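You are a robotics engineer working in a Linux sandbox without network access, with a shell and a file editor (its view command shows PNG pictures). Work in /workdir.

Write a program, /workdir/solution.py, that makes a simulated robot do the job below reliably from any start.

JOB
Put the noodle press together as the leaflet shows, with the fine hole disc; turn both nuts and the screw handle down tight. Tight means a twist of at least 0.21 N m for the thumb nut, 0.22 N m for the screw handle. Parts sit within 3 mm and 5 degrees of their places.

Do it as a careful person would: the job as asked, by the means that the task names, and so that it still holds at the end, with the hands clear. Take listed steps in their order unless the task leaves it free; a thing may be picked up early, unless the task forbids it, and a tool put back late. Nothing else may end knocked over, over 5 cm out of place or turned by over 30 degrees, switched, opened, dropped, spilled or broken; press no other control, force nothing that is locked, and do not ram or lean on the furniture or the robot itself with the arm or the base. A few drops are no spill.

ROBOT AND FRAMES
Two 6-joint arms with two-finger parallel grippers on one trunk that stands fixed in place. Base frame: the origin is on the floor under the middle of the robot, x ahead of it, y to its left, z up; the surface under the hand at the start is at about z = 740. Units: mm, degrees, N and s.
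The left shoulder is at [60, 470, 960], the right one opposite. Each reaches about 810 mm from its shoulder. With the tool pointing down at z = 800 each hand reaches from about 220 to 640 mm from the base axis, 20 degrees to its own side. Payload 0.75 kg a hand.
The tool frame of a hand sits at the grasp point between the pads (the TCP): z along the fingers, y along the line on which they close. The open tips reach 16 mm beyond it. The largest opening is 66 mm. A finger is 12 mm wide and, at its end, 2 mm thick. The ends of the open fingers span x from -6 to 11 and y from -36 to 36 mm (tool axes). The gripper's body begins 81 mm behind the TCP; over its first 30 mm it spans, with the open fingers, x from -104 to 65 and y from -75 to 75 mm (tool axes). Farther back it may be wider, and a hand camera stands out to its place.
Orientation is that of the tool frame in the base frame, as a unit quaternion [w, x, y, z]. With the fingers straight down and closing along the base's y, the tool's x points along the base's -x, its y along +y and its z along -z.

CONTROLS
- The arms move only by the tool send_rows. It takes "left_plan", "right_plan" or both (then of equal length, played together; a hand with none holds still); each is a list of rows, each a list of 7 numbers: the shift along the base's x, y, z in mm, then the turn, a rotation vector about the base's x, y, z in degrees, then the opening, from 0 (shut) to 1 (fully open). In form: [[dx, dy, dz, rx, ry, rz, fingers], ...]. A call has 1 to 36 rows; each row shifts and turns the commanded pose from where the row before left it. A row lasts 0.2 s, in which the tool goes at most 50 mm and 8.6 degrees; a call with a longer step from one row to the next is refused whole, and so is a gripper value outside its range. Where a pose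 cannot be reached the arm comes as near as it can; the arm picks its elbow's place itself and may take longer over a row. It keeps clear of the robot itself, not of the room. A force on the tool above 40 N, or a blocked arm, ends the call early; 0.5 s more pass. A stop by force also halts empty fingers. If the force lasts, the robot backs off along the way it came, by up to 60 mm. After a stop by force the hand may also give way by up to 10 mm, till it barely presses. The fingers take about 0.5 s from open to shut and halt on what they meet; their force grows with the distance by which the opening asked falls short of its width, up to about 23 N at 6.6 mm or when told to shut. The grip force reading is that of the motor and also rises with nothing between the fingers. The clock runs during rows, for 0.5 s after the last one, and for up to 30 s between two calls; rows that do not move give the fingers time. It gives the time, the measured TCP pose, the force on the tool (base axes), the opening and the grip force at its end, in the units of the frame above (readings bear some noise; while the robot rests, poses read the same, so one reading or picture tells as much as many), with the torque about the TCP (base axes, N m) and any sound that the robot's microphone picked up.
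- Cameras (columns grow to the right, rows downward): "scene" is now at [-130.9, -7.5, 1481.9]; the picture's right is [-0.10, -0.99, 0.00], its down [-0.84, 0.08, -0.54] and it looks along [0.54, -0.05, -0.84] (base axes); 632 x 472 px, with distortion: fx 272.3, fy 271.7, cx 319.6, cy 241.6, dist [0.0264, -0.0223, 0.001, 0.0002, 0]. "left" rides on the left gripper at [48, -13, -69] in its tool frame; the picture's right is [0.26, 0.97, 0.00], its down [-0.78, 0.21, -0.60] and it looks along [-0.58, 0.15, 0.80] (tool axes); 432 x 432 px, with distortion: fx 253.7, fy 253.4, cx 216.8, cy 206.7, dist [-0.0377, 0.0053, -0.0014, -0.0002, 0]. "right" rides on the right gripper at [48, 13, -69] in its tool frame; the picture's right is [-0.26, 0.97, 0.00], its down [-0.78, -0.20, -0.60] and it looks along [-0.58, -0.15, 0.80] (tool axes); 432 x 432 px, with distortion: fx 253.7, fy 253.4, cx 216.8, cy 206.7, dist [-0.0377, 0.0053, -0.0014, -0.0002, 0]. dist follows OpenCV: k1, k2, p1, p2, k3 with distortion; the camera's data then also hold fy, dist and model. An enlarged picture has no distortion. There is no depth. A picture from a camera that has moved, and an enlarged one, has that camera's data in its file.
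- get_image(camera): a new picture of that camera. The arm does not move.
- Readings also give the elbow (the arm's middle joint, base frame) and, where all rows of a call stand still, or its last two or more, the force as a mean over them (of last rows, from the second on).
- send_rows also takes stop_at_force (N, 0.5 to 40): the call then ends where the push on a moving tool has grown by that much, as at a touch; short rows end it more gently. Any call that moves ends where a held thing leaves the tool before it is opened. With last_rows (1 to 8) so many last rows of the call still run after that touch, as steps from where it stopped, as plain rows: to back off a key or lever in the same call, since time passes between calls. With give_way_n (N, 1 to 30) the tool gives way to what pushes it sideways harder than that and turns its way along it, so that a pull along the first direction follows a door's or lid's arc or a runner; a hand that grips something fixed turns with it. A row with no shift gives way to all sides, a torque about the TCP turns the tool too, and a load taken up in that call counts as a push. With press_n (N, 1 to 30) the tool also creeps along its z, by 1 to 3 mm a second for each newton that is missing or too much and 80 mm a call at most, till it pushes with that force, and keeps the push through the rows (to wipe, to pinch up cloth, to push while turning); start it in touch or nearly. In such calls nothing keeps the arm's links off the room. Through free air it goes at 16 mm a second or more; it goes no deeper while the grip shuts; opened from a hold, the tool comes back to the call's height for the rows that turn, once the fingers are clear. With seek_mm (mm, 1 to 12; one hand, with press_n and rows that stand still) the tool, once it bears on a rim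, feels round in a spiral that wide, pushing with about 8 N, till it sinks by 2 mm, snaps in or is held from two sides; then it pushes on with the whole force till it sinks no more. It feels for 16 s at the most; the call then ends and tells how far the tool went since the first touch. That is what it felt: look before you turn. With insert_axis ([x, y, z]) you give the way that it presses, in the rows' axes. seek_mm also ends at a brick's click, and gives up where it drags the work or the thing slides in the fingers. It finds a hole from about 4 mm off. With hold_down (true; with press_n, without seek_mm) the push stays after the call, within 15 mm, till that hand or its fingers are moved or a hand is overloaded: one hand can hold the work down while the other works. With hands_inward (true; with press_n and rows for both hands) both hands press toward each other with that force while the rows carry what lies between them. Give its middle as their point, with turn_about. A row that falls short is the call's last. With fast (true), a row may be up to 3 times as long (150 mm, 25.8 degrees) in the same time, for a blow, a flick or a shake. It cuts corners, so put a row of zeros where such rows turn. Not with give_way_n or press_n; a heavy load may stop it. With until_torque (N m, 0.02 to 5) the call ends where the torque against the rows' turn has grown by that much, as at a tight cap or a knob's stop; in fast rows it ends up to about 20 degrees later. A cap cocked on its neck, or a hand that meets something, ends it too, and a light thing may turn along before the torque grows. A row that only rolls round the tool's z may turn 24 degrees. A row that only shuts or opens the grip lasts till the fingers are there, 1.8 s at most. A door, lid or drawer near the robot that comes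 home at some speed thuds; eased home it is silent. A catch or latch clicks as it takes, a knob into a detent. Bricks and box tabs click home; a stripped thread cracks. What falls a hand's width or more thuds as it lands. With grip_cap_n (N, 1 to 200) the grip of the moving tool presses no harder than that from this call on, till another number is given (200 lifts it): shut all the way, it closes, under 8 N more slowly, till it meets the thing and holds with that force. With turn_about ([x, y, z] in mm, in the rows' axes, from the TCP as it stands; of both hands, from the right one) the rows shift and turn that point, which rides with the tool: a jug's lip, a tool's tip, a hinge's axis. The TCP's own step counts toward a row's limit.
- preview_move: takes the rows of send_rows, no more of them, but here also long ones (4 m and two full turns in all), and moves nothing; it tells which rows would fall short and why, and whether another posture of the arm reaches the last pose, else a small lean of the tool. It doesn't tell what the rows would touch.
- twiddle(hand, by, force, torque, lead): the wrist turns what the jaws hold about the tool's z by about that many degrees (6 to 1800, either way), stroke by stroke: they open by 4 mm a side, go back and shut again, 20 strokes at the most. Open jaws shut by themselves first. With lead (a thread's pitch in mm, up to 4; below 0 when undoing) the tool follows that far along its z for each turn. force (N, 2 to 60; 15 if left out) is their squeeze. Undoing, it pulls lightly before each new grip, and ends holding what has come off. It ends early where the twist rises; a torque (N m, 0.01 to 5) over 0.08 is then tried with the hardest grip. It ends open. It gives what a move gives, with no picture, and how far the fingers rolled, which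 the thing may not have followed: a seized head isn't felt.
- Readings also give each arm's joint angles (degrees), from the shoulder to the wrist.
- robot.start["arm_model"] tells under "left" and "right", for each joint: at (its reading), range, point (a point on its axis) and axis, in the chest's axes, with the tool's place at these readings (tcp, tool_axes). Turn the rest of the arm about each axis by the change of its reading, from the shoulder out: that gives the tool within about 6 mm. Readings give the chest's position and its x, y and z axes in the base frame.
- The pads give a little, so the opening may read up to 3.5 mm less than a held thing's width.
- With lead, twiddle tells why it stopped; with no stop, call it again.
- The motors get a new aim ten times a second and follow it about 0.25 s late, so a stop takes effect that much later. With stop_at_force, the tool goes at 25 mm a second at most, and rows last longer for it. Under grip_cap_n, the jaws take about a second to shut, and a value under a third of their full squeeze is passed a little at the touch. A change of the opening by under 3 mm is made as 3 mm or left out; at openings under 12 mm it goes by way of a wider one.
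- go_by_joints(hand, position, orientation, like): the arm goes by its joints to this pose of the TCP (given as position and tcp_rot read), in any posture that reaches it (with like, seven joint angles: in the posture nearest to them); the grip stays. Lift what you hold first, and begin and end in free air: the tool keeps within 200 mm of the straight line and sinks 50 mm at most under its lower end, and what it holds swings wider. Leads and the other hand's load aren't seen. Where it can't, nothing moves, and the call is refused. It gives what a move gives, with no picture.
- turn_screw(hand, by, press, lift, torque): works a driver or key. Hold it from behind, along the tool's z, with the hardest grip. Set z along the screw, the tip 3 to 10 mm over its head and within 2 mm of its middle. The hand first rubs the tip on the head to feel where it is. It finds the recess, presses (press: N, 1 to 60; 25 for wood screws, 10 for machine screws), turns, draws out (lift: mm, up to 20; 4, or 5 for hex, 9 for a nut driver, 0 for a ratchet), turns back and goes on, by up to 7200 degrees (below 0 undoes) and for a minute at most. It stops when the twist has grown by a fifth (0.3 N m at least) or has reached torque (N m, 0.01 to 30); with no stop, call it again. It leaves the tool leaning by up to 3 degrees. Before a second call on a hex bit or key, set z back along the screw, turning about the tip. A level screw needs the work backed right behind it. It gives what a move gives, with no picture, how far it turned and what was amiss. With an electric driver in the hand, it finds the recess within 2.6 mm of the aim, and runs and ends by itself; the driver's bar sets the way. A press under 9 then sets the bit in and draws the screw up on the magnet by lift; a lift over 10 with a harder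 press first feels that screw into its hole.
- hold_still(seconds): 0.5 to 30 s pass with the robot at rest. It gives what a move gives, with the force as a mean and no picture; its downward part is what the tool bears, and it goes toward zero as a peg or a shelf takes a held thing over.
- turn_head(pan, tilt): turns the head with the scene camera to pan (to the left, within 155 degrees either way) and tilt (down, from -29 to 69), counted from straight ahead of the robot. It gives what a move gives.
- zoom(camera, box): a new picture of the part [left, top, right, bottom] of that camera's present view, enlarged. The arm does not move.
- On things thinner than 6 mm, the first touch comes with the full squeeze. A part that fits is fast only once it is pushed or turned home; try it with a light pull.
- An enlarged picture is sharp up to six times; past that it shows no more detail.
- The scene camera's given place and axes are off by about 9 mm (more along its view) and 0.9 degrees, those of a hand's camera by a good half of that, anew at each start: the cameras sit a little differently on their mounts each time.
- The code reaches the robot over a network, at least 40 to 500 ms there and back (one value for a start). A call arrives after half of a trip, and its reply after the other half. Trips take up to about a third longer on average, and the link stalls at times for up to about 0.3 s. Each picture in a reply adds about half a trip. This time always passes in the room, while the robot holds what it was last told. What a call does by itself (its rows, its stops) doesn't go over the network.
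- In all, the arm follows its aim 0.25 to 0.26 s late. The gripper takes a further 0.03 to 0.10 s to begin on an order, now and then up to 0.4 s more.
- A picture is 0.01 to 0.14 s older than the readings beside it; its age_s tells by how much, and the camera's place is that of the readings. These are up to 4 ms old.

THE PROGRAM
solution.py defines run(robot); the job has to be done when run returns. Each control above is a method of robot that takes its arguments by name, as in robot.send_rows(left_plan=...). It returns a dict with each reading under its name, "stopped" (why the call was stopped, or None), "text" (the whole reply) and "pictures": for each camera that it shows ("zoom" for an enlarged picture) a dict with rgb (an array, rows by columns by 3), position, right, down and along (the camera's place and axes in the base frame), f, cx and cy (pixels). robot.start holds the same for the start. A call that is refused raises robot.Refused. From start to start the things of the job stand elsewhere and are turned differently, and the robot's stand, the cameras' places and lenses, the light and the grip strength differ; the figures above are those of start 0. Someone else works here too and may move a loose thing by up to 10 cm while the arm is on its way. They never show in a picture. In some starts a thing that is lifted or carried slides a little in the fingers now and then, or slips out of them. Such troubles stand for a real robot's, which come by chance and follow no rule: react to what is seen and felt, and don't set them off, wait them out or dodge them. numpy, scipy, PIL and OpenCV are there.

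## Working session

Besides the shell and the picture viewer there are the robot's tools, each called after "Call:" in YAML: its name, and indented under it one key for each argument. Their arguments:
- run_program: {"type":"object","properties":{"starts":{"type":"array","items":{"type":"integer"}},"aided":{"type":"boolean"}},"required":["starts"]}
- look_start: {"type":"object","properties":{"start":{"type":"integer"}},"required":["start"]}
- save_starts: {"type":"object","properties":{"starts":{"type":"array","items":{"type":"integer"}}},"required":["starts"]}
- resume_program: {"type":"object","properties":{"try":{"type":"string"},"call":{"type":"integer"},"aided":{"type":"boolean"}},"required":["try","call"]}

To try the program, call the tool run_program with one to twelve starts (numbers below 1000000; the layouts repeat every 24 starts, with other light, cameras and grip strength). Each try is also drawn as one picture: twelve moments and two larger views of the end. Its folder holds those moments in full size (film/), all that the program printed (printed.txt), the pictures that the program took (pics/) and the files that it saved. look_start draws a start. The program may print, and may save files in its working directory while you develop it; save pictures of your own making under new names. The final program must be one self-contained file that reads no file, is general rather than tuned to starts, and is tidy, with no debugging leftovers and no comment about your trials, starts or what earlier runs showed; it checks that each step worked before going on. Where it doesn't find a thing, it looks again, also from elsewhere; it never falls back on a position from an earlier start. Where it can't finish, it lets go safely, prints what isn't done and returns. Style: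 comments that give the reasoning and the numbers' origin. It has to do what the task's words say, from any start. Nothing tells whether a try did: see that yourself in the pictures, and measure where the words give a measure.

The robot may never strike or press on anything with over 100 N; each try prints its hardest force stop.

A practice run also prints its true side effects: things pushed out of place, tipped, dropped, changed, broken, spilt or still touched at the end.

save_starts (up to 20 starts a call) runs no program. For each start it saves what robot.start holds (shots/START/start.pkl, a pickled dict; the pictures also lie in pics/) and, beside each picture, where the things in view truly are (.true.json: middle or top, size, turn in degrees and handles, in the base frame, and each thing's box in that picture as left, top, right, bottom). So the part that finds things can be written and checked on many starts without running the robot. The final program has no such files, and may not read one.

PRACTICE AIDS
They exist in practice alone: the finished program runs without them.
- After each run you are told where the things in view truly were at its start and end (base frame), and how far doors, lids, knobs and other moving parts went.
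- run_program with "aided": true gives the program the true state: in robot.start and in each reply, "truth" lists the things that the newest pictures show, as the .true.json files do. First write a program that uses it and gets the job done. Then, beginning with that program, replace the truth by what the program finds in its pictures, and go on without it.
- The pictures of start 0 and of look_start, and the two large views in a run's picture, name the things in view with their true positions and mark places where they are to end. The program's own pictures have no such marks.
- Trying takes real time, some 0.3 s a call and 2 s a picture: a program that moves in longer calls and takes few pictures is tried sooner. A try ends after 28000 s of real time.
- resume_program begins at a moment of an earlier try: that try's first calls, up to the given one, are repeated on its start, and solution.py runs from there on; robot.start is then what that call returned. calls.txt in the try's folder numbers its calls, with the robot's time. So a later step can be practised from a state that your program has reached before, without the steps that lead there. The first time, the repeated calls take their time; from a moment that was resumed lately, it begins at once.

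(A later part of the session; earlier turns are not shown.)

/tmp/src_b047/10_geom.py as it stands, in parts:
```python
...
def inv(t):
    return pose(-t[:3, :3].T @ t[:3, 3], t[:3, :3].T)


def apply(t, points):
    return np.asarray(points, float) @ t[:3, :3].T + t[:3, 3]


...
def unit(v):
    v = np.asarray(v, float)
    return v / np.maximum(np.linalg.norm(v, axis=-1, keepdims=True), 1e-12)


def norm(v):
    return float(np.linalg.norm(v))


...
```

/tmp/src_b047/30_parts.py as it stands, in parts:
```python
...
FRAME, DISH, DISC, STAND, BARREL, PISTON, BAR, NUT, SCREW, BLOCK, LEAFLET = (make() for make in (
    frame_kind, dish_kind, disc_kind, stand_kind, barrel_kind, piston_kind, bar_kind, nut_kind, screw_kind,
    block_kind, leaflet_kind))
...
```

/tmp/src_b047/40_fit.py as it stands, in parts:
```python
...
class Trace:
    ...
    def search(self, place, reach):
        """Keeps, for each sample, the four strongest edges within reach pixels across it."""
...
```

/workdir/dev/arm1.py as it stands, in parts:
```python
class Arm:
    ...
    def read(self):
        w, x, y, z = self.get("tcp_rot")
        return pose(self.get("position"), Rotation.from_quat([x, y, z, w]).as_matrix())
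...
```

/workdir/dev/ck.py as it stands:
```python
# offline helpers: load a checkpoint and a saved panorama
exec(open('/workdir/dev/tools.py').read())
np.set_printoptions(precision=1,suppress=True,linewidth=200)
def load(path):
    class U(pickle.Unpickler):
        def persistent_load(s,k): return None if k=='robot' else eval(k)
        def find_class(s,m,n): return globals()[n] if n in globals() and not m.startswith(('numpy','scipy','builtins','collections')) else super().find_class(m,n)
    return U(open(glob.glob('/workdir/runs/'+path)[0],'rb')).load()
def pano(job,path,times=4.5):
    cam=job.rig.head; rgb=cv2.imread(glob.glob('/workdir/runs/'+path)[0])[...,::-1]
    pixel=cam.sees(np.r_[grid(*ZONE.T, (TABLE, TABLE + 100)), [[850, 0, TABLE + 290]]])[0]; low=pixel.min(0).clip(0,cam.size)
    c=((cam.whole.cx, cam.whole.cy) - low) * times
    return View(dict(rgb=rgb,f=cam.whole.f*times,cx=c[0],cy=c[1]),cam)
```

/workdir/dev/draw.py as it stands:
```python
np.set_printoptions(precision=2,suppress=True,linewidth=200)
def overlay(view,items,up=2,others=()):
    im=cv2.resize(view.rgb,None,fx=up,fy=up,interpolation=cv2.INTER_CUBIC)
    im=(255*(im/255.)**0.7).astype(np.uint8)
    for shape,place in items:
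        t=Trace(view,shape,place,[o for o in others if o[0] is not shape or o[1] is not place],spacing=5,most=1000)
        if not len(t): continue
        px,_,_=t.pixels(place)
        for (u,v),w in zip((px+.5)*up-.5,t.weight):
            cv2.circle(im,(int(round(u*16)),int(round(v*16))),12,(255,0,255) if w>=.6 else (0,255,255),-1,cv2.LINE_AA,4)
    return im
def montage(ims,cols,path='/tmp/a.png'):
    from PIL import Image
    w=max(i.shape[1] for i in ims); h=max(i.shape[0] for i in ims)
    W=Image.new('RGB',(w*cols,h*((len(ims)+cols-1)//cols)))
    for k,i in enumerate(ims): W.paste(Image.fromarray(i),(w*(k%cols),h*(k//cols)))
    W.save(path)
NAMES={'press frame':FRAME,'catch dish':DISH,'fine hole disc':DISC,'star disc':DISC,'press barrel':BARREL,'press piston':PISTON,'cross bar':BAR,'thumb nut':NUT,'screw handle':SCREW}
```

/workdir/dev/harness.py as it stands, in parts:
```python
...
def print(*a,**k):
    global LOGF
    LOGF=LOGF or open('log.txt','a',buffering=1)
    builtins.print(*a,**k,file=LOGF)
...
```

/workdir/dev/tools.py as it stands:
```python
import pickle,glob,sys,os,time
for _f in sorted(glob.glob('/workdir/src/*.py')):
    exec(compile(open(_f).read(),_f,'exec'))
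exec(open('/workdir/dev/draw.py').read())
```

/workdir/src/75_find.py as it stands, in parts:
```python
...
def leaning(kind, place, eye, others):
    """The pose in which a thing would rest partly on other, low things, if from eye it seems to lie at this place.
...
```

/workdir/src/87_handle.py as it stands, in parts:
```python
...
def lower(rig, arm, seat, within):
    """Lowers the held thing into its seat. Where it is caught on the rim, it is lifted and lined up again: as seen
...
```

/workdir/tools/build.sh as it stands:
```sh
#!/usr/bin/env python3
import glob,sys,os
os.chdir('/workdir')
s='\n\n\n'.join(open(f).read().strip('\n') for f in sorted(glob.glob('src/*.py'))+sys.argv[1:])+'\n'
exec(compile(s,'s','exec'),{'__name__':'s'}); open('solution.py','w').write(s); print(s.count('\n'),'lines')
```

View /tmp/a.png

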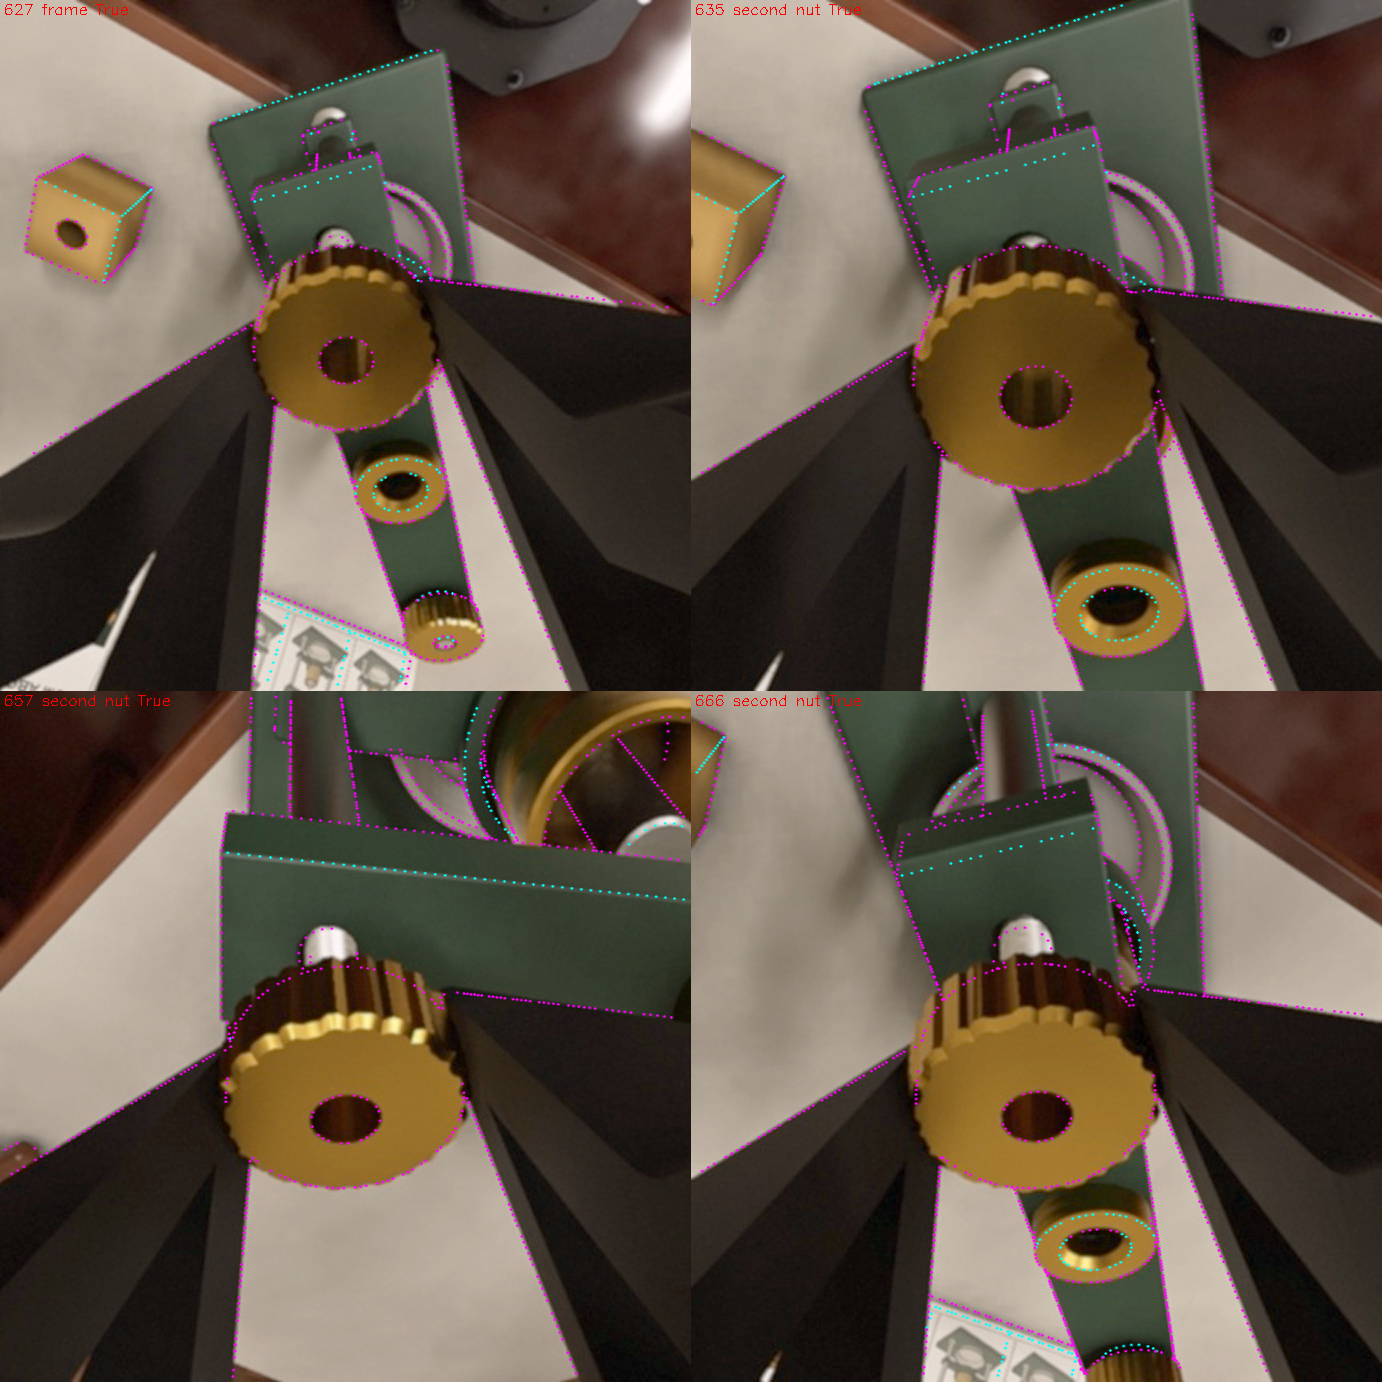

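```bash
cd /workdir; cat > /tmp/st.py <<'E'
import glob,re,collections
import numpy as np
D=collections.defaultdict(list)
for f in sorted(glob.glob('runs/04[3-7]_start*/log.txt')):
    cur=None; name=None
    for l in open(f):
        m=re.search(r'(BRING|PICK) (.*?)( left| right|$)',l.strip())
        if m: name=m.group(2)
        if ' lined ' in l:
            if cur: D[name].append((f,cur,'retry'))
            cur=[]
        elif 'push short' in l and cur is not None:
            v=re.findall(r'-?\d+\.?\d*',l); cur.append((float(v[2]),float(v[5])))
        elif ('let go' in l or 'TROUBLE' in l) and cur is not None:
            D[name].append((f,cur,'ok' if 'let go' in l else 'trouble')); cur=None
for k,v in D.items():
    ok=[c for f,c,r in v if r=='ok' and c]
    print(k,len(v),'first push short quantiles',np.quantile([c[0][0] for c in ok],[0,.02,.1,.5,.9,1]).round(1), 'n pushes',collections.Counter(len(c) for c in ok))
    for f,c,r in v:
        if r!='ok' or c and c[0][0]<-3.5: print('   ',f[5:-8],c,r)
E
python3 /tmp/st.py
```

```text
dish 62 first push short quantiles [-2.2 -2.1 -1.5 -0.6  0.   0.5] n pushes Counter({1: 62})
disc 39 first push short quantiles [-2.3 -2.  -1.2  0.   1.   2.2] n pushes Counter({1: 39})
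barrel 43 first push short quantiles [-8.5 -7.1 -4.2 -0.7  0.   0.7] n pushes Counter({2: 24, 3: 15})
    043_start58 [(-6.7, 6.4), (-3.7, 5.2)] ok
    043_start98 [(-4.0, 1.7), (-1.7, 2.2)] ok
    044_start121 [(-5.0, 8.8), (-1.1, 1.6), (-3.8, 8.7)] ok
    044_start126 [(-3.9, 5.6), (-8.5, 10.3), (-10.4, 13.5), (0.8, -7.4)] retry
    044_start126 [(-3.9, 4.3), (-2.2, 0.5)] ok
    044_start98 [(-5.5, 9.6), (-11.9, 11.6), (-0.5, -7.2)] retry
    044_start98 [(-8.5, 7.8), (-1.7, 2.3)] ok
    045_start129 [(-4.0, 7.4), (0.3, 2.7), (-2.4, 10.1)] ok
    045_start130 [(-5.4, 6.4), (-11.6, 9.4), (0.1, -9.0)] retry
    045_start98 [(-3.9, 5.2), (-8.4, 7.6), (-11.2, 9.8), (-1.9, -7.8)] retry
    047_start173 [(-5.6, 6.5), (-2.8, 1.0)] ok
piston 35 first push short quantiles [-2.7 -2.6 -1.6 -0.8 -0.2  0.8] n pushes Counter({3: 35})
bar 35 first push short quantiles [-6.5 -4.7 -2.6 -1.  -0.2  0. ] n pushes Counter({3: 35})
    044_start98 [(-3.9, 1.8), (-5.9, 5.4), (-4.1, 1.6)] ok
    047_start169 [(-6.5, 5.1), (-0.8, -0.7), (-2.4, 1.5)] ok
first nut 40 first push short quantiles [-6.4 -5.9 -5.  -1.3  0.2  0.9] n pushes Counter({2: 35})
    043_start74 [(-4.8, 4.4), (-11.8, 6.1), (-0.3, -6.3)] retry
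    043_start74 [(-5.2, 5.6), (-6.0, 3.4)] ok
    044_start126 [(-5.5, 15.9), (-5.2, 14.8)] ok
    044_start74 [(-5.7, 4.7), (-3.9, 1.1)] ok
    044_start98 [(-9.0, 7.7), (-13.7, 10.3), (2.3, -5.2)] retry
    044_start98 [(-8.3, 7.2), (-13.4, 8.5), (0.6, -5.6)] retry
    045_start150 [(-6.1, 17.7), (-11.5, 22.9), (-0.6, -6.3)] retry
    045_start98 [(-6.9, 5.2), (-13.0, 8.2), (1.3, -5.7)] retry
    045_start98 [(-6.4, 6.0), (-7.4, 3.5)] ok
    047_start147 [(-4.6, 16.6), (-3.4, 14.7)] ok
second nut 42 first push short quantiles [-6.9 -6.7 -5.6 -1.   0.3  1.3] n pushes Counter({2: 35})
    043_start101 [(-7.7, 5.4), (-13.7, 9.0), (0.4, -5.5)] retry
    043_start101 [(-7.9, 5.7), (-14.1, 9.1), (0.8, -5.6)] retry
    043_start101 [(-7.4, 6.4), (-13.7, 8.5), (0.4, -5.0)] retry
    043_start58 [(-6.9, 5.6), (-8.2, 3.0)] ok
    043_start73 [(-5.5, 5.1), (-5.9, 2.3)] ok
    043_start74 [(-5.1, 12.4), (-7.8, 16.0)] ok
    044_start98 [(-5.7, 16.1), (-8.8, 18.5), (-0.5, -5.7)] retry
    045_start120 [(-6.2, 5.0), (-12.3, 7.9), (1.5, -2.6)] retry
    045_start129 [(-6.8, 7.6), (-10.4, 3.7), (0.6, -5.2)] retry
    045_start129 [(-6.6, 6.0), (-6.4, 2.5)] ok
    045_start150 [(-6.3, 5.1), (-12.8, 9.2), (2.1, -5.4)] retry
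    047_start151 [(-4.8, 5.0), (-4.4, 2.6)] ok
    047_start169 [(-5.6, 2.6), (-4.7, 5.2)] ok
    047_start170 [(-5.0, 15.4), (-8.0, 13.8)] ok
    047_start173 [(-6.6, 5.5), (-6.3, 2.2)] ok
screw 34 first push short quantiles [-3.3 -3.  -2.2 -1.1  0.2  1.5] n pushes Counter({3: 34})
```

```bash
cd /workdir; cat > /tmp/st2.py <<'E'
exec(open('/workdir/dev/ck.py').read())
import re
rows=[]
for f in sorted(glob.glob('/workdir/runs/04[4-7]_start*/log.txt')):
    L=open(f).read().split('\n'); name=None; first=False
    for i,l in enumerate(L):
        m=re.search(r'(BRING|PICK) (.*?)( left| right|$)',l.strip())
        if m: name=m.group(2); first=True
        if ' lined ' in l and name and 'nut' in name and first:
            first=False
            n=int(re.match(r'\[(\d+)',l).group(1))
            try: e=pickle.load(open(f[:-7]+'ov/%04d.pkl'%n,'rb'))
            except Exception: continue
            T=e['truth']; th=e['things']
            fr=[p for k,p in th if k=='frame'][0]; cam=e['place']
            nut=min([p for k,p in th if k==NUT.name],key=lambda p:norm(p[:3,3]-cam[:3,3]))
            tn=[t for t in T if 'nut' in t['name']]; tf=[t for t in T if 'frame' in t['name']]; tb=[t for t in T if 'bar' == t['name'].split()[-1]]
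            if not tn or not tf: continue
            tn=min(tn,key=lambda t:norm(nut[:3,3]-t['centre']))
            side=np.sign((inv(fr)@nut)[0,3])
            stud_t=np.array(tf[0]['centre'])[:2]+side*75*np.array([np.cos(np.radians(tf[0]['yaw'])),np.sin(np.radians(tf[0]['yaw']))])*np.sign(fr[:2,0]@[np.cos(np.radians(tf[0]['yaw'])),np.sin(np.radians(tf[0]['yaw']))])
            stud_b=apply(fr,(side*75,0,220))[:2]
            true_off=np.array(tn['centre'][:2])-stud_t; bel_off=apply(nut,(0,0,8))[:2]-stud_b
            err=true_off-bel_off
            u=unit((cam[:3,3]-nut[:3,3])[:2]); v=np.array([-u[1],u[0]]); b=side*fr[:2,0]
            p=[float(re.findall(r'-?\d+\.?\d*',x)[2]) for x in L[i+1:i+3] if 'push short' in x]
            rows.append((err@u,err@v,err@b,err@[-b[1],b[0]],np.degrees(np.arctan2(np.cross(b,u),b@u)),p[0],norm(true_off),norm(bel_off),apply(nut,(0,0,8))[2]-tn['centre'][2]))
            print(f[14:-8].ljust(14),name.ljust(10),'cam side/bar %4.0f'%rows[-1][4],'err to-cam %.1f across %.1f | along bar %.1f across %.1f'%rows[-1][:4],'true off %.1f believed %.1f'%rows[-1][6:8],'dz %.1f'%rows[-1][8],p)
R=np.array(rows); print(R.mean(0),R.std(0))
c=R[:,5]<-3.5; print('caught',R[c].mean(0),R[c].std(0)); print('free',R[~c].mean(0),R[~c].std(0))
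E
python3 /tmp/st2.py 2>&1 | grep -v Deprec | grep -v "rows.append"
```

```text
044_start101   first nut  cam side/bar  -49 err to-cam 0.7 across 0.1 | along bar 0.5 across -0.4 true off 0.5 believed 0.3 dz -0.2 [-0.4, -4.1]
044_start101   second nut cam side/bar  100 err to-cam 0.1 across -0.7 | along bar 0.7 across 0.2 true off 0.8 believed 0.1 dz 0.3 [-0.2, -4.9]
044_start121   first nut  cam side/bar  -75 err to-cam -0.6 across 0.6 | along bar 0.4 across 0.8 true off 0.6 believed 0.4 dz -0.9 [-1.7, -4.4]
044_start121   second nut cam side/bar  107 err to-cam 0.2 across 1.2 | along bar -1.2 across -0.1 true off 1.8 believed 0.6 dz -0.6 [-0.5, -4.3]
044_start123   first nut  cam side/bar  -79 err to-cam 0.2 across -0.0 | along bar -0.0 across -0.2 true off 0.0 believed 0.2 dz -0.6 [-0.4, -4.4]
044_start123   second nut cam side/bar   81 err to-cam 1.3 across -0.4 | along bar 0.6 across 1.2 true off 1.6 believed 0.7 dz -1.6 [-1.0, -2.5]
044_start124   first nut  cam side/bar   20 err to-cam 1.1 across 1.4 | along bar 0.5 across 1.6 true off 2.1 believed 0.6 dz -0.4 [-1.5, -4.3]
044_start124   second nut cam side/bar -101 err to-cam 1.2 across -0.0 | along bar -0.2 across -1.1 true off 1.2 believed 0.6 dz 0.0 [0.0, -4.6]
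044_start126   first nut  cam side/bar  -18 err to-cam 0.3 across -0.7 | along bar 0.1 across -0.7 true off 0.7 believed 0.3 dz 0.3 [-5.5, -5.2]
044_start126   second nut cam side/bar -108 err to-cam 0.7 across -0.2 | along bar -0.5 across -0.6 true off 0.7 believed 0.2 dz 0.4 [-3.2, -5.0]
044_start127   first nut  cam side/bar   35 err to-cam 1.3 across -0.1 | along bar 1.1 across 0.6 true off 1.8 believed 0.5 dz 0.6 [-2.5, -4.8]
044_start127   second nut cam side/bar -105 err to-cam -1.2 across 0.4 | along bar 0.7 across 1.0 true off 1.0 believed 0.3 dz -0.4 [-2.5, -8.2]
044_start128   first nut  cam side/bar  -21 err to-cam 0.1 across 0.7 | along bar 0.3 across 0.6 true off 0.2 believed 0.5 dz -0.3 [-1.0, -3.8]
044_start128   second nut cam side/bar -109 err to-cam 0.6 across -0.0 | along bar -0.2 across -0.6 true off 0.9 believed 0.5 dz -0.4 [-0.4, -4.5]
044_start74    first nut  cam side/bar -103 err to-cam 0.7 across 0.1 | along bar -0.0 across -0.7 true off 0.2 believed 0.5 dz -0.2 [-5.7, -3.9]
044_start74    second nut cam side/bar  -13 err to-cam 0.0 across -0.0 | along bar 0.0 across -0.0 true off 0.1 believed 0.1 dz -0.1 [-1.0, -4.2]
044_start98    first nut  cam side/bar -105 err to-cam 0.1 across 0.3 | along bar 0.3 across -0.1 true off 0.2 believed 0.3 dz 0.7 [-9.0, -13.7]
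044_start98    second nut cam side/bar  -13 err to-cam -2.0 across -0.1 | along bar -1.9 across 0.4 true off 2.2 believed 0.2 dz 0.1 [-5.7, -8.8]
045_start120   first nut  cam side/bar   45 err to-cam 0.5 across 0.1 | along bar 0.3 across 0.4 true off 0.5 believed 0.1 dz 0.1 [-0.4, -4.6]
045_start120   second nut cam side/bar -105 err to-cam 0.1 across -0.2 | along bar -0.2 across -0.0 true off 0.5 believed 0.7 dz -0.4 [-6.2, -12.3]
045_start125   first nut  cam side/bar  -17 err to-cam 0.5 across 0.2 | along bar 0.5 across 0.0 true off 0.0 believed 0.5 dz 0.0 [0.8, -4.4]
045_start125   second nut cam side/bar  103 err to-cam -0.5 across 0.1 | along bar 0.0 across -0.5 true off 0.0 believed 0.5 dz 0.6 [-1.4, -5.5]
045_start129   first nut  cam side/bar   75 err to-cam 0.8 across 0.4 | along bar -0.2 across 0.9 true off 0.3 believed 0.6 dz 0.1 [0.3, -4.3]
045_start129   second nut cam side/bar  -76 err to-cam -1.3 across -0.2 | along bar -0.5 across 1.2 true off 1.7 believed 0.4 dz -0.8 [-6.8, -10.4]
045_start130   first nut  cam side/bar    2 err to-cam 0.2 across 1.1 | along bar 0.2 across 1.1 true off 1.1 believed 0.0 dz -0.1 [-0.9, -4.0]
045_start130   second nut cam side/bar  -98 err to-cam -0.2 across 0.7 | along bar 0.7 across 0.1 true off 1.1 believed 0.5 dz -0.6 [1.3, -4.3]
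045_start131   first nut  cam side/bar  -48 err to-cam 0.5 across 0.4 | along bar 0.6 across -0.1 true off 0.8 believed 0.5 dz -0.6 [-2.6, -4.5]
045_start131   second nut cam side/bar  102 err to-cam -1.2 across -0.3 | along bar 0.5 across -1.1 true off 0.5 believed 0.7 dz 0.8 [-1.3, -5.2]
045_start145   first nut  cam side/bar  -75 err to-cam -1.2 across -0.1 | along bar -0.4 across 1.2 true off 1.1 believed 0.1 dz -0.6 [-0.1, -4.6]
045_start145   second nut cam side/bar  105 err to-cam 0.6 across 0.2 | along bar -0.3 across 0.6 true off 1.1 believed 0.5 dz -0.7 [-2.6, -4.0]
045_start150   first nut  cam side/bar  -11 err to-cam -0.3 across 1.1 | along bar -0.1 across 1.2 true off 1.6 believed 0.5 dz 0.6 [-6.1, -11.5]
045_start150   second nut cam side/bar   78 err to-cam 0.3 across -0.1 | along bar 0.1 across 0.2 true off 0.3 believed 0.0 dz 0.3 [-6.3, -12.8]
045_start98    first nut  cam side/bar -105 err to-cam 1.1 across 1.1 | along bar 0.8 across -1.3 true off 1.0 believed 0.6 dz 0.0 [-6.9, -13.0]
045_start98    second nut cam side/bar  -12 err to-cam -1.3 across 0.2 | along bar -1.2 across 0.5 true off 1.0 believed 0.5 dz -0.5 [-1.0, -4.0]
047_start144   first nut  cam side/bar   38 err to-cam 0.5 across -0.2 | along bar 0.5 across 0.2 true off 0.9 believed 0.4 dz 0.2 [-1.9, -4.8]
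047_start144   second nut cam side/bar -108 err to-cam -0.1 across -0.5 | along bar -0.4 across 0.3 true off 0.6 believed 0.4 dz -0.1 [0.1, -4.7]
047_start147   first nut  cam side/bar  -75 err to-cam -0.0 across 1.3 | along bar 1.2 across 0.4 true off 1.0 believed 0.4 dz -0.4 [-4.6, -3.4]
047_start147   second nut cam side/bar   84 err to-cam -0.0 across -0.2 | along bar 0.2 across -0.0 true off 0.0 believed 0.2 dz 0.2 [-0.3, -4.7]
047_start148   first nut  cam side/bar   14 err to-cam -0.1 across 0.6 | along bar -0.2 across 0.5 true off 0.8 believed 0.5 dz 0.5 [-1.5, -4.1]
047_start148   second nut cam side/bar -106 err to-cam 0.7 across -0.1 | along bar -0.3 across -0.6 true off 1.2 believed 0.5 dz -0.0 [-0.5, -4.3]
047_start151   first nut  cam side/bar   36 err to-cam 1.5 across -0.3 | along bar 1.4 across 0.6 true off 1.8 believed 0.3 dz -0.3 [-1.1, -5.0]
047_start151   second nut cam side/bar -103 err to-cam -0.3 across -0.3 | along bar -0.2 across 0.4 true off 0.5 believed 0.5 dz -0.2 [-4.8, -4.4]
047_start169   first nut  cam side/bar  -34 err to-cam -0.3 across -0.1 | along bar -0.3 across 0.1 true off 0.2 believed 0.3 dz -0.3 [-2.3, -4.2]
047_start169   second nut cam side/bar  106 err to-cam -0.1 across 0.2 | along bar -0.2 across -0.2 true off 0.2 believed 0.1 dz -0.1 [-5.6, -4.7]
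047_start170   first nut  cam side/bar -104 err to-cam 1.5 across -0.1 | along bar -0.4 across -1.4 true off 1.2 believed 0.5 dz -0.4 [-1.6, -4.4]
047_start170   second nut cam side/bar  -12 err to-cam -3.3 across -1.4 | along bar -3.5 across -0.7 true off 3.7 believed 0.4 dz 1.0 [-5.0, -8.0]
047_start173   first nut  cam side/bar  -46 err to-cam 1.2 across 0.4 | along bar 1.1 across -0.6 true off 1.2 believed 0.5 dz 0.1 [-0.3, -4.1]
047_start173   second nut cam side/bar  106 err to-cam -1.4 across 0.0 | along bar 0.3 across -1.3 true off 1.8 believed 0.5 dz -0.4 [-6.6, -6.3]
047_start176   first nut  cam side/bar  -23 err to-cam -0.1 across -1.1 | along bar -0.5 across -1.0 true off 1.1 believed 0.1 dz 0.0 [-1.4, -3.8]
047_start176   second nut cam side/bar   77 err to-cam 1.8 across 0.2 | along bar 0.2 across 1.8 true off 1.8 believed 0.5 dz -1.2 [0.7, -4.4]
047_start177   first nut  cam side/bar   75 err to-cam 0.6 across 0.8 | along bar -0.6 across 0.8 true off 0.9 believed 0.2 dz 0.1 [-1.3, -4.1]
047_start177   second nut cam side/bar  -74 err to-cam 0.0 across -0.2 | along bar -0.1 across -0.1 true off 0.7 believed 0.5 dz -0.6 [-2.5, -4.5]
[  0.1   0.1   0.    0.1 -14.3  -2.4   0.9   0.4  -0.1] [ 0.9  0.6  0.8  0.8 75.4  2.5  0.7  0.2  0.5]
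caught [ -0.4   0.1  -0.3  -0.1 -31.1  -6.1   1.1   0.4   0. ] [ 1.1  0.7  1.1  0.8 76.2  1.1  1.   0.2  0.5]
free [ 0.3  0.1  0.1  0.2 -8.1 -1.   0.9  0.4 -0.2] [ 0.8  0.5  0.6  0.8 74.2  1.   0.6  0.2  0.5]
```

```bash
cd /workdir; cp -r src /tmp/src_b050
tools/build.sh dev/harness.py dev/log.py
```

```text
3150 lines
```

Call:
run_program:
  starts: [168,171,172,174,175,178,194,197,200,203]
  aided: true

```text
start 168: the program ran to its end; ended at 1339 s after 816 calls; force stops 0; side effects: none; picture: runs/050_start168/film.png
truly, at the start (base frame, mm): press frame middle [466.0, -44.0, 850.0], turned -123.0 degrees; catch dish middle [427.0, 390.0, 748.0], turned -143.0 degrees; fine hole disc middle [300.0, 240.0, 753.0], turned -90.0 degrees; press barrel middle [298.0, 62.0, 770.0], turned 52.0 degrees; press piston middle [324.0, -210.0, 777.0], turned 111.0 degrees; cross bar middle [456.0, -425.0, 751.0], turned -172.0 degrees; thumb nut middle [421.0, -227.0, 748.0], turned 3.0 degrees; thumb nut middle [317.0, -88.0, 748.0], turned -164.0 degrees; screw handle middle [289.0, -315.0, 752.0], turned 161.0 degrees; star disc middle [300.0, 140.0, 753.0], turned -90.0 degrees; noodle press leaflet middle [743.0, -51.0, 873.0], turned -91.0 degrees
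truly, at the end (base frame, mm): press frame middle [338.0, -106.0, 850.0], turned 180.0 degrees; catch dish middle [338.0, -108.0, 762.0], turned -15.0 degrees; fine hole disc middle [338.0, -106.0, 816.0], turned 42.0 degrees; press barrel middle [338.0, -106.0, 848.0], turned -37.0 degrees; cross bar middle [339.0, -107.0, 941.0], turned 180.0 degrees; thumb nut middle [413.0, -107.0, 952.0], turned 20.0 degrees; thumb nut middle [263.0, -106.0, 952.0], turned 167.0 degrees; screw handle middle [339.0, -107.0, 945.0], turned -33.0 degrees
lay first nut; haul right 190; pull; !116 the frame is not where it was; dish@1.5; [dish]; [disc]; [barrel]; [piston]; [bar]; 0.32; [first nut]; 0.36; [second nut]; 0.35; [screw]; dish@1.7; [dish]
[816 t=1339] END cpu 198 rss 288 pending []

start 171: the program ran to its end; ended at 1737 s after 1064 calls; force stops 0; side effects: none; picture: runs/050_start171/film.png
truly, at the start (base frame, mm): press frame middle [455.0, 49.0, 850.0], turned 86.0 degrees; catch dish middle [471.0, 415.0, 748.0], turned 177.0 degrees; fine hole disc middle [350.0, 285.0, 753.0], turned -104.0 degrees; press barrel middle [457.0, 273.0, 770.0], turned -92.0 degrees; press piston middle [628.0, -212.0, 777.0], turned -84.0 degrees; cross bar middle [446.0, -194.0, 751.0], turned -78.0 degrees; thumb nut middle [323.0, -136.0, 748.0], turned 81.0 degrees; thumb nut middle [327.0, -39.0, 748.0], turned -52.0 degrees; screw handle middle [339.0, -240.0, 752.0], turned 17.0 degrees; star disc middle [350.0, 190.0, 753.0], turned -90.0 degrees; noodle press leaflet middle [672.0, 78.0, 873.0], turned -82.0 degrees
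truly, at the end (base frame, mm): press frame middle [434.0, 226.0, 850.0], turned 85.0 degrees; catch dish middle [434.0, 226.0, 762.0], turned -31.0 degrees; fine hole disc middle [433.0, 227.0, 816.0], turned -132.0 degrees; press barrel middle [433.0, 227.0, 848.0], turned -26.0 degrees; press piston middle [433.0, 226.0, 855.0], turned -19.0 degrees; cross bar middle [433.0, 227.0, 941.0], turned 85.0 degrees; thumb nut middle [441.0, 301.0, 952.0], turned 144.0 degrees; thumb nut middle [427.0, 152.0, 952.0], turned -75.0 degrees; screw handle middle [433.0, 227.0, 945.0], turned -106.0 degrees
lay barrel; haul left 200; !79 a thing slipped out of the fingers; haul left 190; pull; pull; dish@0.6; [dish]; [disc]; !269 the barrel is not where it was; lay barrel; [barrel]; lay piston; [piston]; lay bar; [bar]; 0.38; [first nut]; lay second nut; 0.32; [second nut]; lay screw; 0.33; [screw]; dish@0.1; [dish]
[1064 t=1737] END cpu 700 rss 298 pending []

start 172: the program ran to its end; ended at 1599 s after 870 calls; force stops 0; side effects: none; picture: runs/050_start172/film.png
truly, at the start (base frame, mm): press frame middle [477.0, -5.0, 850.0], turned -112.0 degrees; catch dish middle [453.0, 224.0, 748.0], turned -71.0 degrees; fine hole disc middle [294.0, 147.0, 753.0], turned -89.0 degrees; press barrel middle [353.0, -212.0, 770.0], turned -157.0 degrees; press piston middle [308.0, -38.0, 777.0], turned 84.0 degrees; cross bar middle [457.0, -530.0, 751.0], turned -163.0 degrees; thumb nut middle [431.0, -238.0, 748.0], turned 84.0 degrees; thumb nut middle [488.0, -189.0, 748.0], turned 164.0 degrees; screw handle middle [373.0, -331.0, 752.0], turned -75.0 degrees; star disc middle [300.0, 40.0, 753.0], turned -90.0 degrees; noodle press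 leaflet middle [739.0, -91.0, 873.0], turned -97.0 degrees
truly, at the end (base frame, mm): press frame middle [321.0, -97.0, 850.0], turned -152.0 degrees; catch dish middle [323.0, -97.0, 762.0], turned -38.0 degrees; fine hole disc middle [321.0, -96.0, 816.0], turned 122.0 degrees; press barrel middle [322.0, -97.0, 848.0], turned 158.0 degrees; press piston middle [323.0, -97.0, 855.0], turned 83.0 degrees; cross bar middle [322.0, -97.0, 941.0], turned -152.0 degrees; thumb nut middle [255.0, -132.0, 952.0], turned 85.0 degrees; thumb nut middle [387.0, -61.0, 952.0], turned -171.0 degrees; screw handle middle [322.0, -97.0, 945.0], turned -43.0 degrees
lay piston; haul right 210; pull; pull; dish@1.6; dish@1.6; [dish]; [disc]; [barrel]; [piston]; !386 the bar is not where it was; [bar]; 0.35; [first nut]; 0.41; [second nut]; 0.33; [screw]; dish@1.6; [dish]
[870 t=1598] END cpu 183 rss 286 pending []

start 174: the program ran to its end; ended at 1761 s after 931 calls; force stops 0; side effects: none; picture: runs/050_start174/film.png
truly, at the start (base frame, mm): press frame middle [498.0, -227.0, 850.0], turned 177.0 degrees; catch dish middle [488.0, 131.0, 748.0], turned -154.0 degrees; fine hole disc middle [353.0, 89.0, 753.0], turned -94.0 degrees; press barrel middle [339.0, 157.0, 770.0], turned -1.0 degrees; press piston middle [439.0, -91.0, 777.0], turned 174.0 degrees; cross bar middle [483.0, -483.0, 751.0], turned -129.0 degrees; thumb nut middle [356.0, -186.0, 748.0], turned 46.0 degrees; thumb nut middle [643.0, -285.0, 748.0], turned 173.0 degrees; screw handle middle [328.0, -431.0, 752.0], turned -120.0 degrees; star disc middle [350.0, -10.0, 753.0], turned -90.0 degrees
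truly, at the end (base frame, mm): press frame middle [460.0, -271.0, 850.0], turned -156.0 degrees; catch dish middle [461.0, -271.0, 762.0], turned -90.0 degrees; fine hole disc middle [461.0, -271.0, 816.0], turned -61.0 degrees; press barrel middle [461.0, -271.0, 848.0], turned 47.0 degrees; press piston middle [461.0, -272.0, 855.0], turned 138.0 degrees; cross bar middle [461.0, -272.0, 941.0], turned -156.0 degrees; thumb nut middle [529.0, -241.0, 952.0], turned 77.0 degrees; thumb nut middle [391.0, -302.0, 952.0], turned 159.0 degrees; screw handle middle [461.0, -272.0, 945.0], turned -70.0 degrees
haul right 90; pull; dish@1.5; dish@0.7; [dish]; [disc]; [barrel]; [piston]; [bar]; lay first nut; 0.33; [first nut]; 0.32; [second nut]; 0.35; [screw]; dish@0.9; [dish]
[931 t=1761] END cpu 139 rss 257 pending []

start 175: the program ran to its end; ended at 1238 s after 829 calls; force stops 0; side effects: none; picture: runs/050_start175/film.png
truly, at the start (base frame, mm): press frame middle [366.0, -89.0, 850.0], turned -173.0 degrees; catch dish middle [463.0, 290.0, 748.0], turned 50.0 degrees; fine hole disc middle [300.0, 240.0, 753.0], turned -90.0 degrees; press barrel middle [402.0, 41.0, 770.0], turned 158.0 degrees; press piston middle [295.0, -452.0, 777.0], turned 172.0 degrees; cross bar middle [437.0, -454.0, 751.0], turned -44.0 degrees; thumb nut middle [566.0, -156.0, 748.0], turned 167.0 degrees; thumb nut middle [368.0, -301.0, 748.0], turned -25.0 degrees; screw handle middle [511.0, -292.0, 752.0], turned 34.0 degrees; star disc middle [300.0, 140.0, 753.0], turned -90.0 degrees; noodle press leaflet middle [723.0, -65.0, 873.0], turned -92.0 degrees
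truly, at the end (base frame, mm): press frame middle [366.0, -89.0, 850.0], turned -173.0 degrees; catch dish middle [365.0, -89.0, 762.0], turned 116.0 degrees; fine hole disc middle [366.0, -88.0, 816.0], turned 42.0 degrees; press barrel middle [366.0, -89.0, 848.0], turned 77.0 degrees; press piston middle [366.0, -89.0, 855.0], turned -140.0 degrees; cross bar middle [366.0, -90.0, 941.0], turned 8.0 degrees; thumb nut middle [291.0, -99.0, 952.0], turned 163.0 degrees; thumb nut middle [440.0, -79.0, 952.0], turned -29.0 degrees; screw handle middle [366.0, -90.0, 945.0], turned -25.0 degrees
lay dish; dish@0.5; [dish]; [disc]; [barrel]; [piston]; [bar]; 0.30; [first nut]; 0.31; [second nut]; 0.33; [screw]; dish@0.4; [dish]
[829 t=1238] END cpu 126 rss 314 pending []

start 178: the program ran to its end; ended at 1957 s after 1020 calls; force stops 0; side effects: none; picture: runs/050_start178/film.png
truly, at the start (base frame, mm): press frame middle [474.0, -8.0, 850.0], turned -134.0 degrees; catch dish middle [573.0, 335.0, 748.0], turned -170.0 degrees; fine hole disc middle [346.0, 284.0, 753.0], turned -94.0 degrees; press barrel middle [489.0, 206.0, 770.0], turned 64.0 degrees; press piston middle [325.0, -208.0, 777.0], turned -7.0 degrees; cross bar middle [623.0, -364.0, 751.0], turned -3.0 degrees; thumb nut middle [318.0, -324.0, 748.0], turned -169.0 degrees; thumb nut middle [415.0, -238.0, 748.0], turned 94.0 degrees; screw handle middle [397.0, -302.0, 752.0], turned -151.0 degrees; star disc middle [350.0, 190.0, 753.0], turned -90.0 degrees; noodle press leaflet middle [742.0, 20.0, 873.0], turned -79.0 degrees
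truly, at the end (base frame, mm): press frame middle [374.0, -130.0, 850.0], turned -130.0 degrees; catch dish middle [373.0, -131.0, 762.0], turned -150.0 degrees; fine hole disc middle [373.0, -129.0, 816.0], turned 107.0 degrees; press barrel middle [374.0, -130.0, 848.0], turned -26.0 degrees; press piston middle [374.0, -130.0, 855.0], turned -12.0 degrees; cross bar middle [373.0, -130.0, 941.0], turned 51.0 degrees; thumb nut middle [422.0, -72.0, 952.0], turned 158.0 degrees; thumb nut middle [326.0, -187.0, 952.0], turned 111.0 degrees; screw handle middle [373.0, -130.0, 945.0], turned -57.0 degrees
lay piston; haul right 170; pull; pull; dish@1.0; [dish]; [disc]; [barrel]; [piston]; !416 the bar is not where it was; [bar]; 0.35; [first nut]; 0.38; [second nut]; lay screw; 0.35; [screw]; dish@1.2; [dish]
[1020 t=1957] END cpu 207 rss 324 pending []

start 194: the program ran to its end; ended at 1591 s after 963 calls; force stops 0; side effects: none; picture: runs/050_start194/film.png
truly, at the start (base frame, mm): press frame middle [492.0, 72.0, 850.0], turned -56.0 degrees; catch dish middle [597.0, 384.0, 748.0], turned 99.0 degrees; fine hole disc middle [403.0, 335.0, 753.0], turned -95.0 degrees; press barrel middle [661.0, 207.0, 770.0], turned -179.0 degrees; press piston middle [445.0, -98.0, 777.0], turned 94.0 degrees; cross bar middle [619.0, -207.0, 751.0], turned -112.0 degrees; thumb nut middle [521.0, -314.0, 748.0], turned -154.0 degrees; thumb nut middle [649.0, 52.0, 748.0], turned -13.0 degrees; screw handle middle [335.0, -87.0, 752.0], turned 21.0 degrees; star disc middle [400.0, 240.0, 753.0], turned -90.0 degrees
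truly, at the end (base frame, mm): press frame middle [372.0, -129.0, 850.0], turned -143.0 degrees; catch dish middle [372.0, -130.0, 762.0], turned 90.0 degrees; fine hole disc middle [373.0, -129.0, 816.0], turned 117.0 degrees; press barrel middle [372.0, -130.0, 848.0], turned 149.0 degrees; press piston middle [372.0, -131.0, 855.0], turned 110.0 degrees; cross bar middle [373.0, -130.0, 941.0], turned -143.0 degrees; thumb nut middle [312.0, -175.0, 952.0], turned -140.0 degrees; thumb nut middle [432.0, -84.0, 952.0], turned -65.0 degrees; screw handle middle [373.0, -130.0, 945.0], turned 146.0 degrees; star disc middle [400.0, 240.0, 753.0], turned -90.0 degrees
lay piston; !85 the screw is not where it was; lay screw; haul right 320; pull; !145 the right hand cannot reach that far; haul right 230; pull; pull; dish@0.9; [dish]; [disc]; [barrel]; [piston]; [bar]; lay first nut; 0.39; [first nut]; 0.34; [second nut]; 0.33; [screw]; dish@1.4; [dish]
[963 t=1591] END cpu 516 rss 268 pending []

start 197: the program ran to its end; ended at 1885 s after 1043 calls; force stops 0; side effects: none; picture: runs/050_start197/film.png
truly, at the start (base frame, mm): press frame middle [504.0, 248.0, 850.0], turned 4.0 degrees; catch dish middle [501.0, 454.0, 748.0], turned -2.0 degrees; fine hole disc middle [352.0, 489.0, 753.0], turned -84.0 degrees; press barrel middle [357.0, 291.0, 770.0], turned -90.0 degrees; press piston middle [466.0, 119.0, 777.0], turned 162.0 degrees; cross bar middle [567.0, -83.0, 751.0], turned -53.0 degrees; thumb nut middle [309.0, 210.0, 748.0], turned 83.0 degrees; thumb nut middle [357.0, -85.0, 748.0], turned 50.0 degrees; screw handle middle [339.0, -240.0, 752.0], turned -30.0 degrees; star disc middle [350.0, 390.0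, 753.0], turned -90.0 degrees
truly, at the end (base frame, mm): press frame middle [478.0, 254.0, 850.0], turned -1.0 degrees; catch dish middle [478.0, 253.0, 762.0], turned -22.0 degrees; fine hole disc middle [479.0, 254.0, 816.0], turned -131.0 degrees; press barrel middle [477.0, 253.0, 848.0], turned -15.0 degrees; press piston middle [477.0, 252.0, 855.0], turned 179.0 degrees; cross bar middle [477.0, 253.0, 941.0], turned -1.0 degrees; thumb nut middle [553.0, 253.0, 952.0], turned 55.0 degrees; thumb nut middle [403.0, 254.0, 952.0], turned 69.0 degrees; screw handle middle [477.0, 253.0, 945.0], turned -177.0 degrees; star disc middle [350.0, 390.0, 753.0], turned -90.0 degrees
lay barrel; haul left 40; pull; dish@2.5; dish@0.8; [dish]; [disc]; [barrel]; [piston]; lay bar; [bar]; !447 the first nut is not where it was; lay first nut; 0.38; [first nut]; 0.32; [second nut]; lay screw; 0.39; [screw]; dish@0.7; [dish]
[1043 t=1885] END cpu 181 rss 321 pending []

start 200: the program ran to its end; ended at 1893 s after 948 calls; force stops 0; side effects: none; picture: runs/050_start200/film.png
truly, at the start (base frame, mm): press frame middle [469.0, 40.0, 850.0], turned -112.0 degrees; catch dish middle [478.0, 424.0, 748.0], turned -123.0 degrees; fine hole disc middle [305.0, 291.0, 753.0], turned -91.0 degrees; press barrel middle [455.0, 256.0, 770.0], turned 177.0 degrees; press piston middle [524.0, -154.0, 777.0], turned -167.0 degrees; cross bar middle [528.0, -400.0, 751.0], turned -153.0 degrees; thumb nut middle [346.0, -171.0, 748.0], turned 15.0 degrees; thumb nut middle [371.0, -362.0, 748.0], turned -34.0 degrees; screw handle middle [464.0, -249.0, 752.0], turned -1.0 degrees; star disc middle [300.0, 190.0, 753.0], turned -90.0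 degrees; noodle press leaflet middle [729.0, -12.0, 873.0], turned -98.0 degrees
truly, at the end (base frame, mm): press frame middle [357.0, -118.0, 850.0], turned -123.0 degrees; catch dish middle [357.0, -119.0, 762.0], turned -135.0 degrees; fine hole disc middle [357.0, -118.0, 816.0], turned 94.0 degrees; press barrel middle [357.0, -119.0, 848.0], turned -12.0 degrees; press piston middle [357.0, -120.0, 855.0], turned -161.0 degrees; cross bar middle [358.0, -119.0, 941.0], turned -123.0 degrees; thumb nut middle [316.0, -181.0, 952.0], turned -30.0 degrees; thumb nut middle [399.0, -55.0, 952.0], turned -5.0 degrees; screw handle middle [358.0, -119.0, 945.0], turned -52.0 degrees
!60 the first nut is not where it was; lay first nut; haul right 210; pull; pull; pull; lay dish; dish@2.2; dish@4.8; dish@0.8; [dish]; [disc]; [barrel]; [piston]; [bar]; 0.38; [first nut]; 0.34; [second nut]; 0.38; [screw]; dish@0.8; [dish]
[948 t=1893] END cpu 304 rss 254 pending []

start 203: the program ran to its end; ended at 1443 s after 961 calls; force stops 0; side effects: none; picture: runs/050_start203/film.png
truly, at the start (base frame, mm): press frame middle [465.0, 244.0, 850.0], turned -151.0 degrees; catch dish middle [545.0, 419.0, 748.0], turned 81.0 degrees; fine hole disc middle [300.0, 440.0, 753.0], turned -90.0 degrees; press barrel middle [377.0, 68.0, 770.0], turned 92.0 degrees; press piston middle [346.0, -277.0, 777.0], turned -156.0 degrees; cross bar middle [474.0, -224.0, 751.0], turned 124.0 degrees; thumb nut middle [503.0, -14.0, 748.0], turned 78.0 degrees; thumb nut middle [470.0, 89.0, 748.0], turned -151.0 degrees; screw handle middle [398.0, -42.0, 752.0], turned -59.0 degrees; star disc middle [300.0, 340.0, 753.0], turned -90.0 degrees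; noodle press leaflet middle [740.0, 183.0, 873.0], turned -85.0 degrees
truly, at the end (base frame, mm): press frame middle [465.0, 245.0, 850.0], turned -150.0 degrees; catch dish middle [464.0, 245.0, 762.0], turned 40.0 degrees; fine hole disc middle [464.0, 245.0, 816.0], turned -88.0 degrees; press barrel middle [465.0, 245.0, 848.0], turned 21.0 degrees; cross bar middle [466.0, 244.0, 941.0], turned -150.0 degrees; thumb nut middle [400.0, 207.0, 952.0], turned 78.0 degrees; thumb nut middle [530.0, 282.0, 952.0], turned 124.0 degrees; screw handle middle [466.0, 244.0, 945.0], turned 59.0 degrees; star disc middle [300.0, 340.0, 753.0], turned -90.0 degrees
!61 the dish is not where it was; dish@1.1; [dish]; [disc]; [barrel]; lay piston; [piston]; lay bar; [bar]; lay first nut; 0.32; [first nut]; 0.32; [second nut]; lay screw; 0.39; [screw]; dish@1.1; [dish]
[961 t=1443] END cpu 150 rss 288 pending []
```

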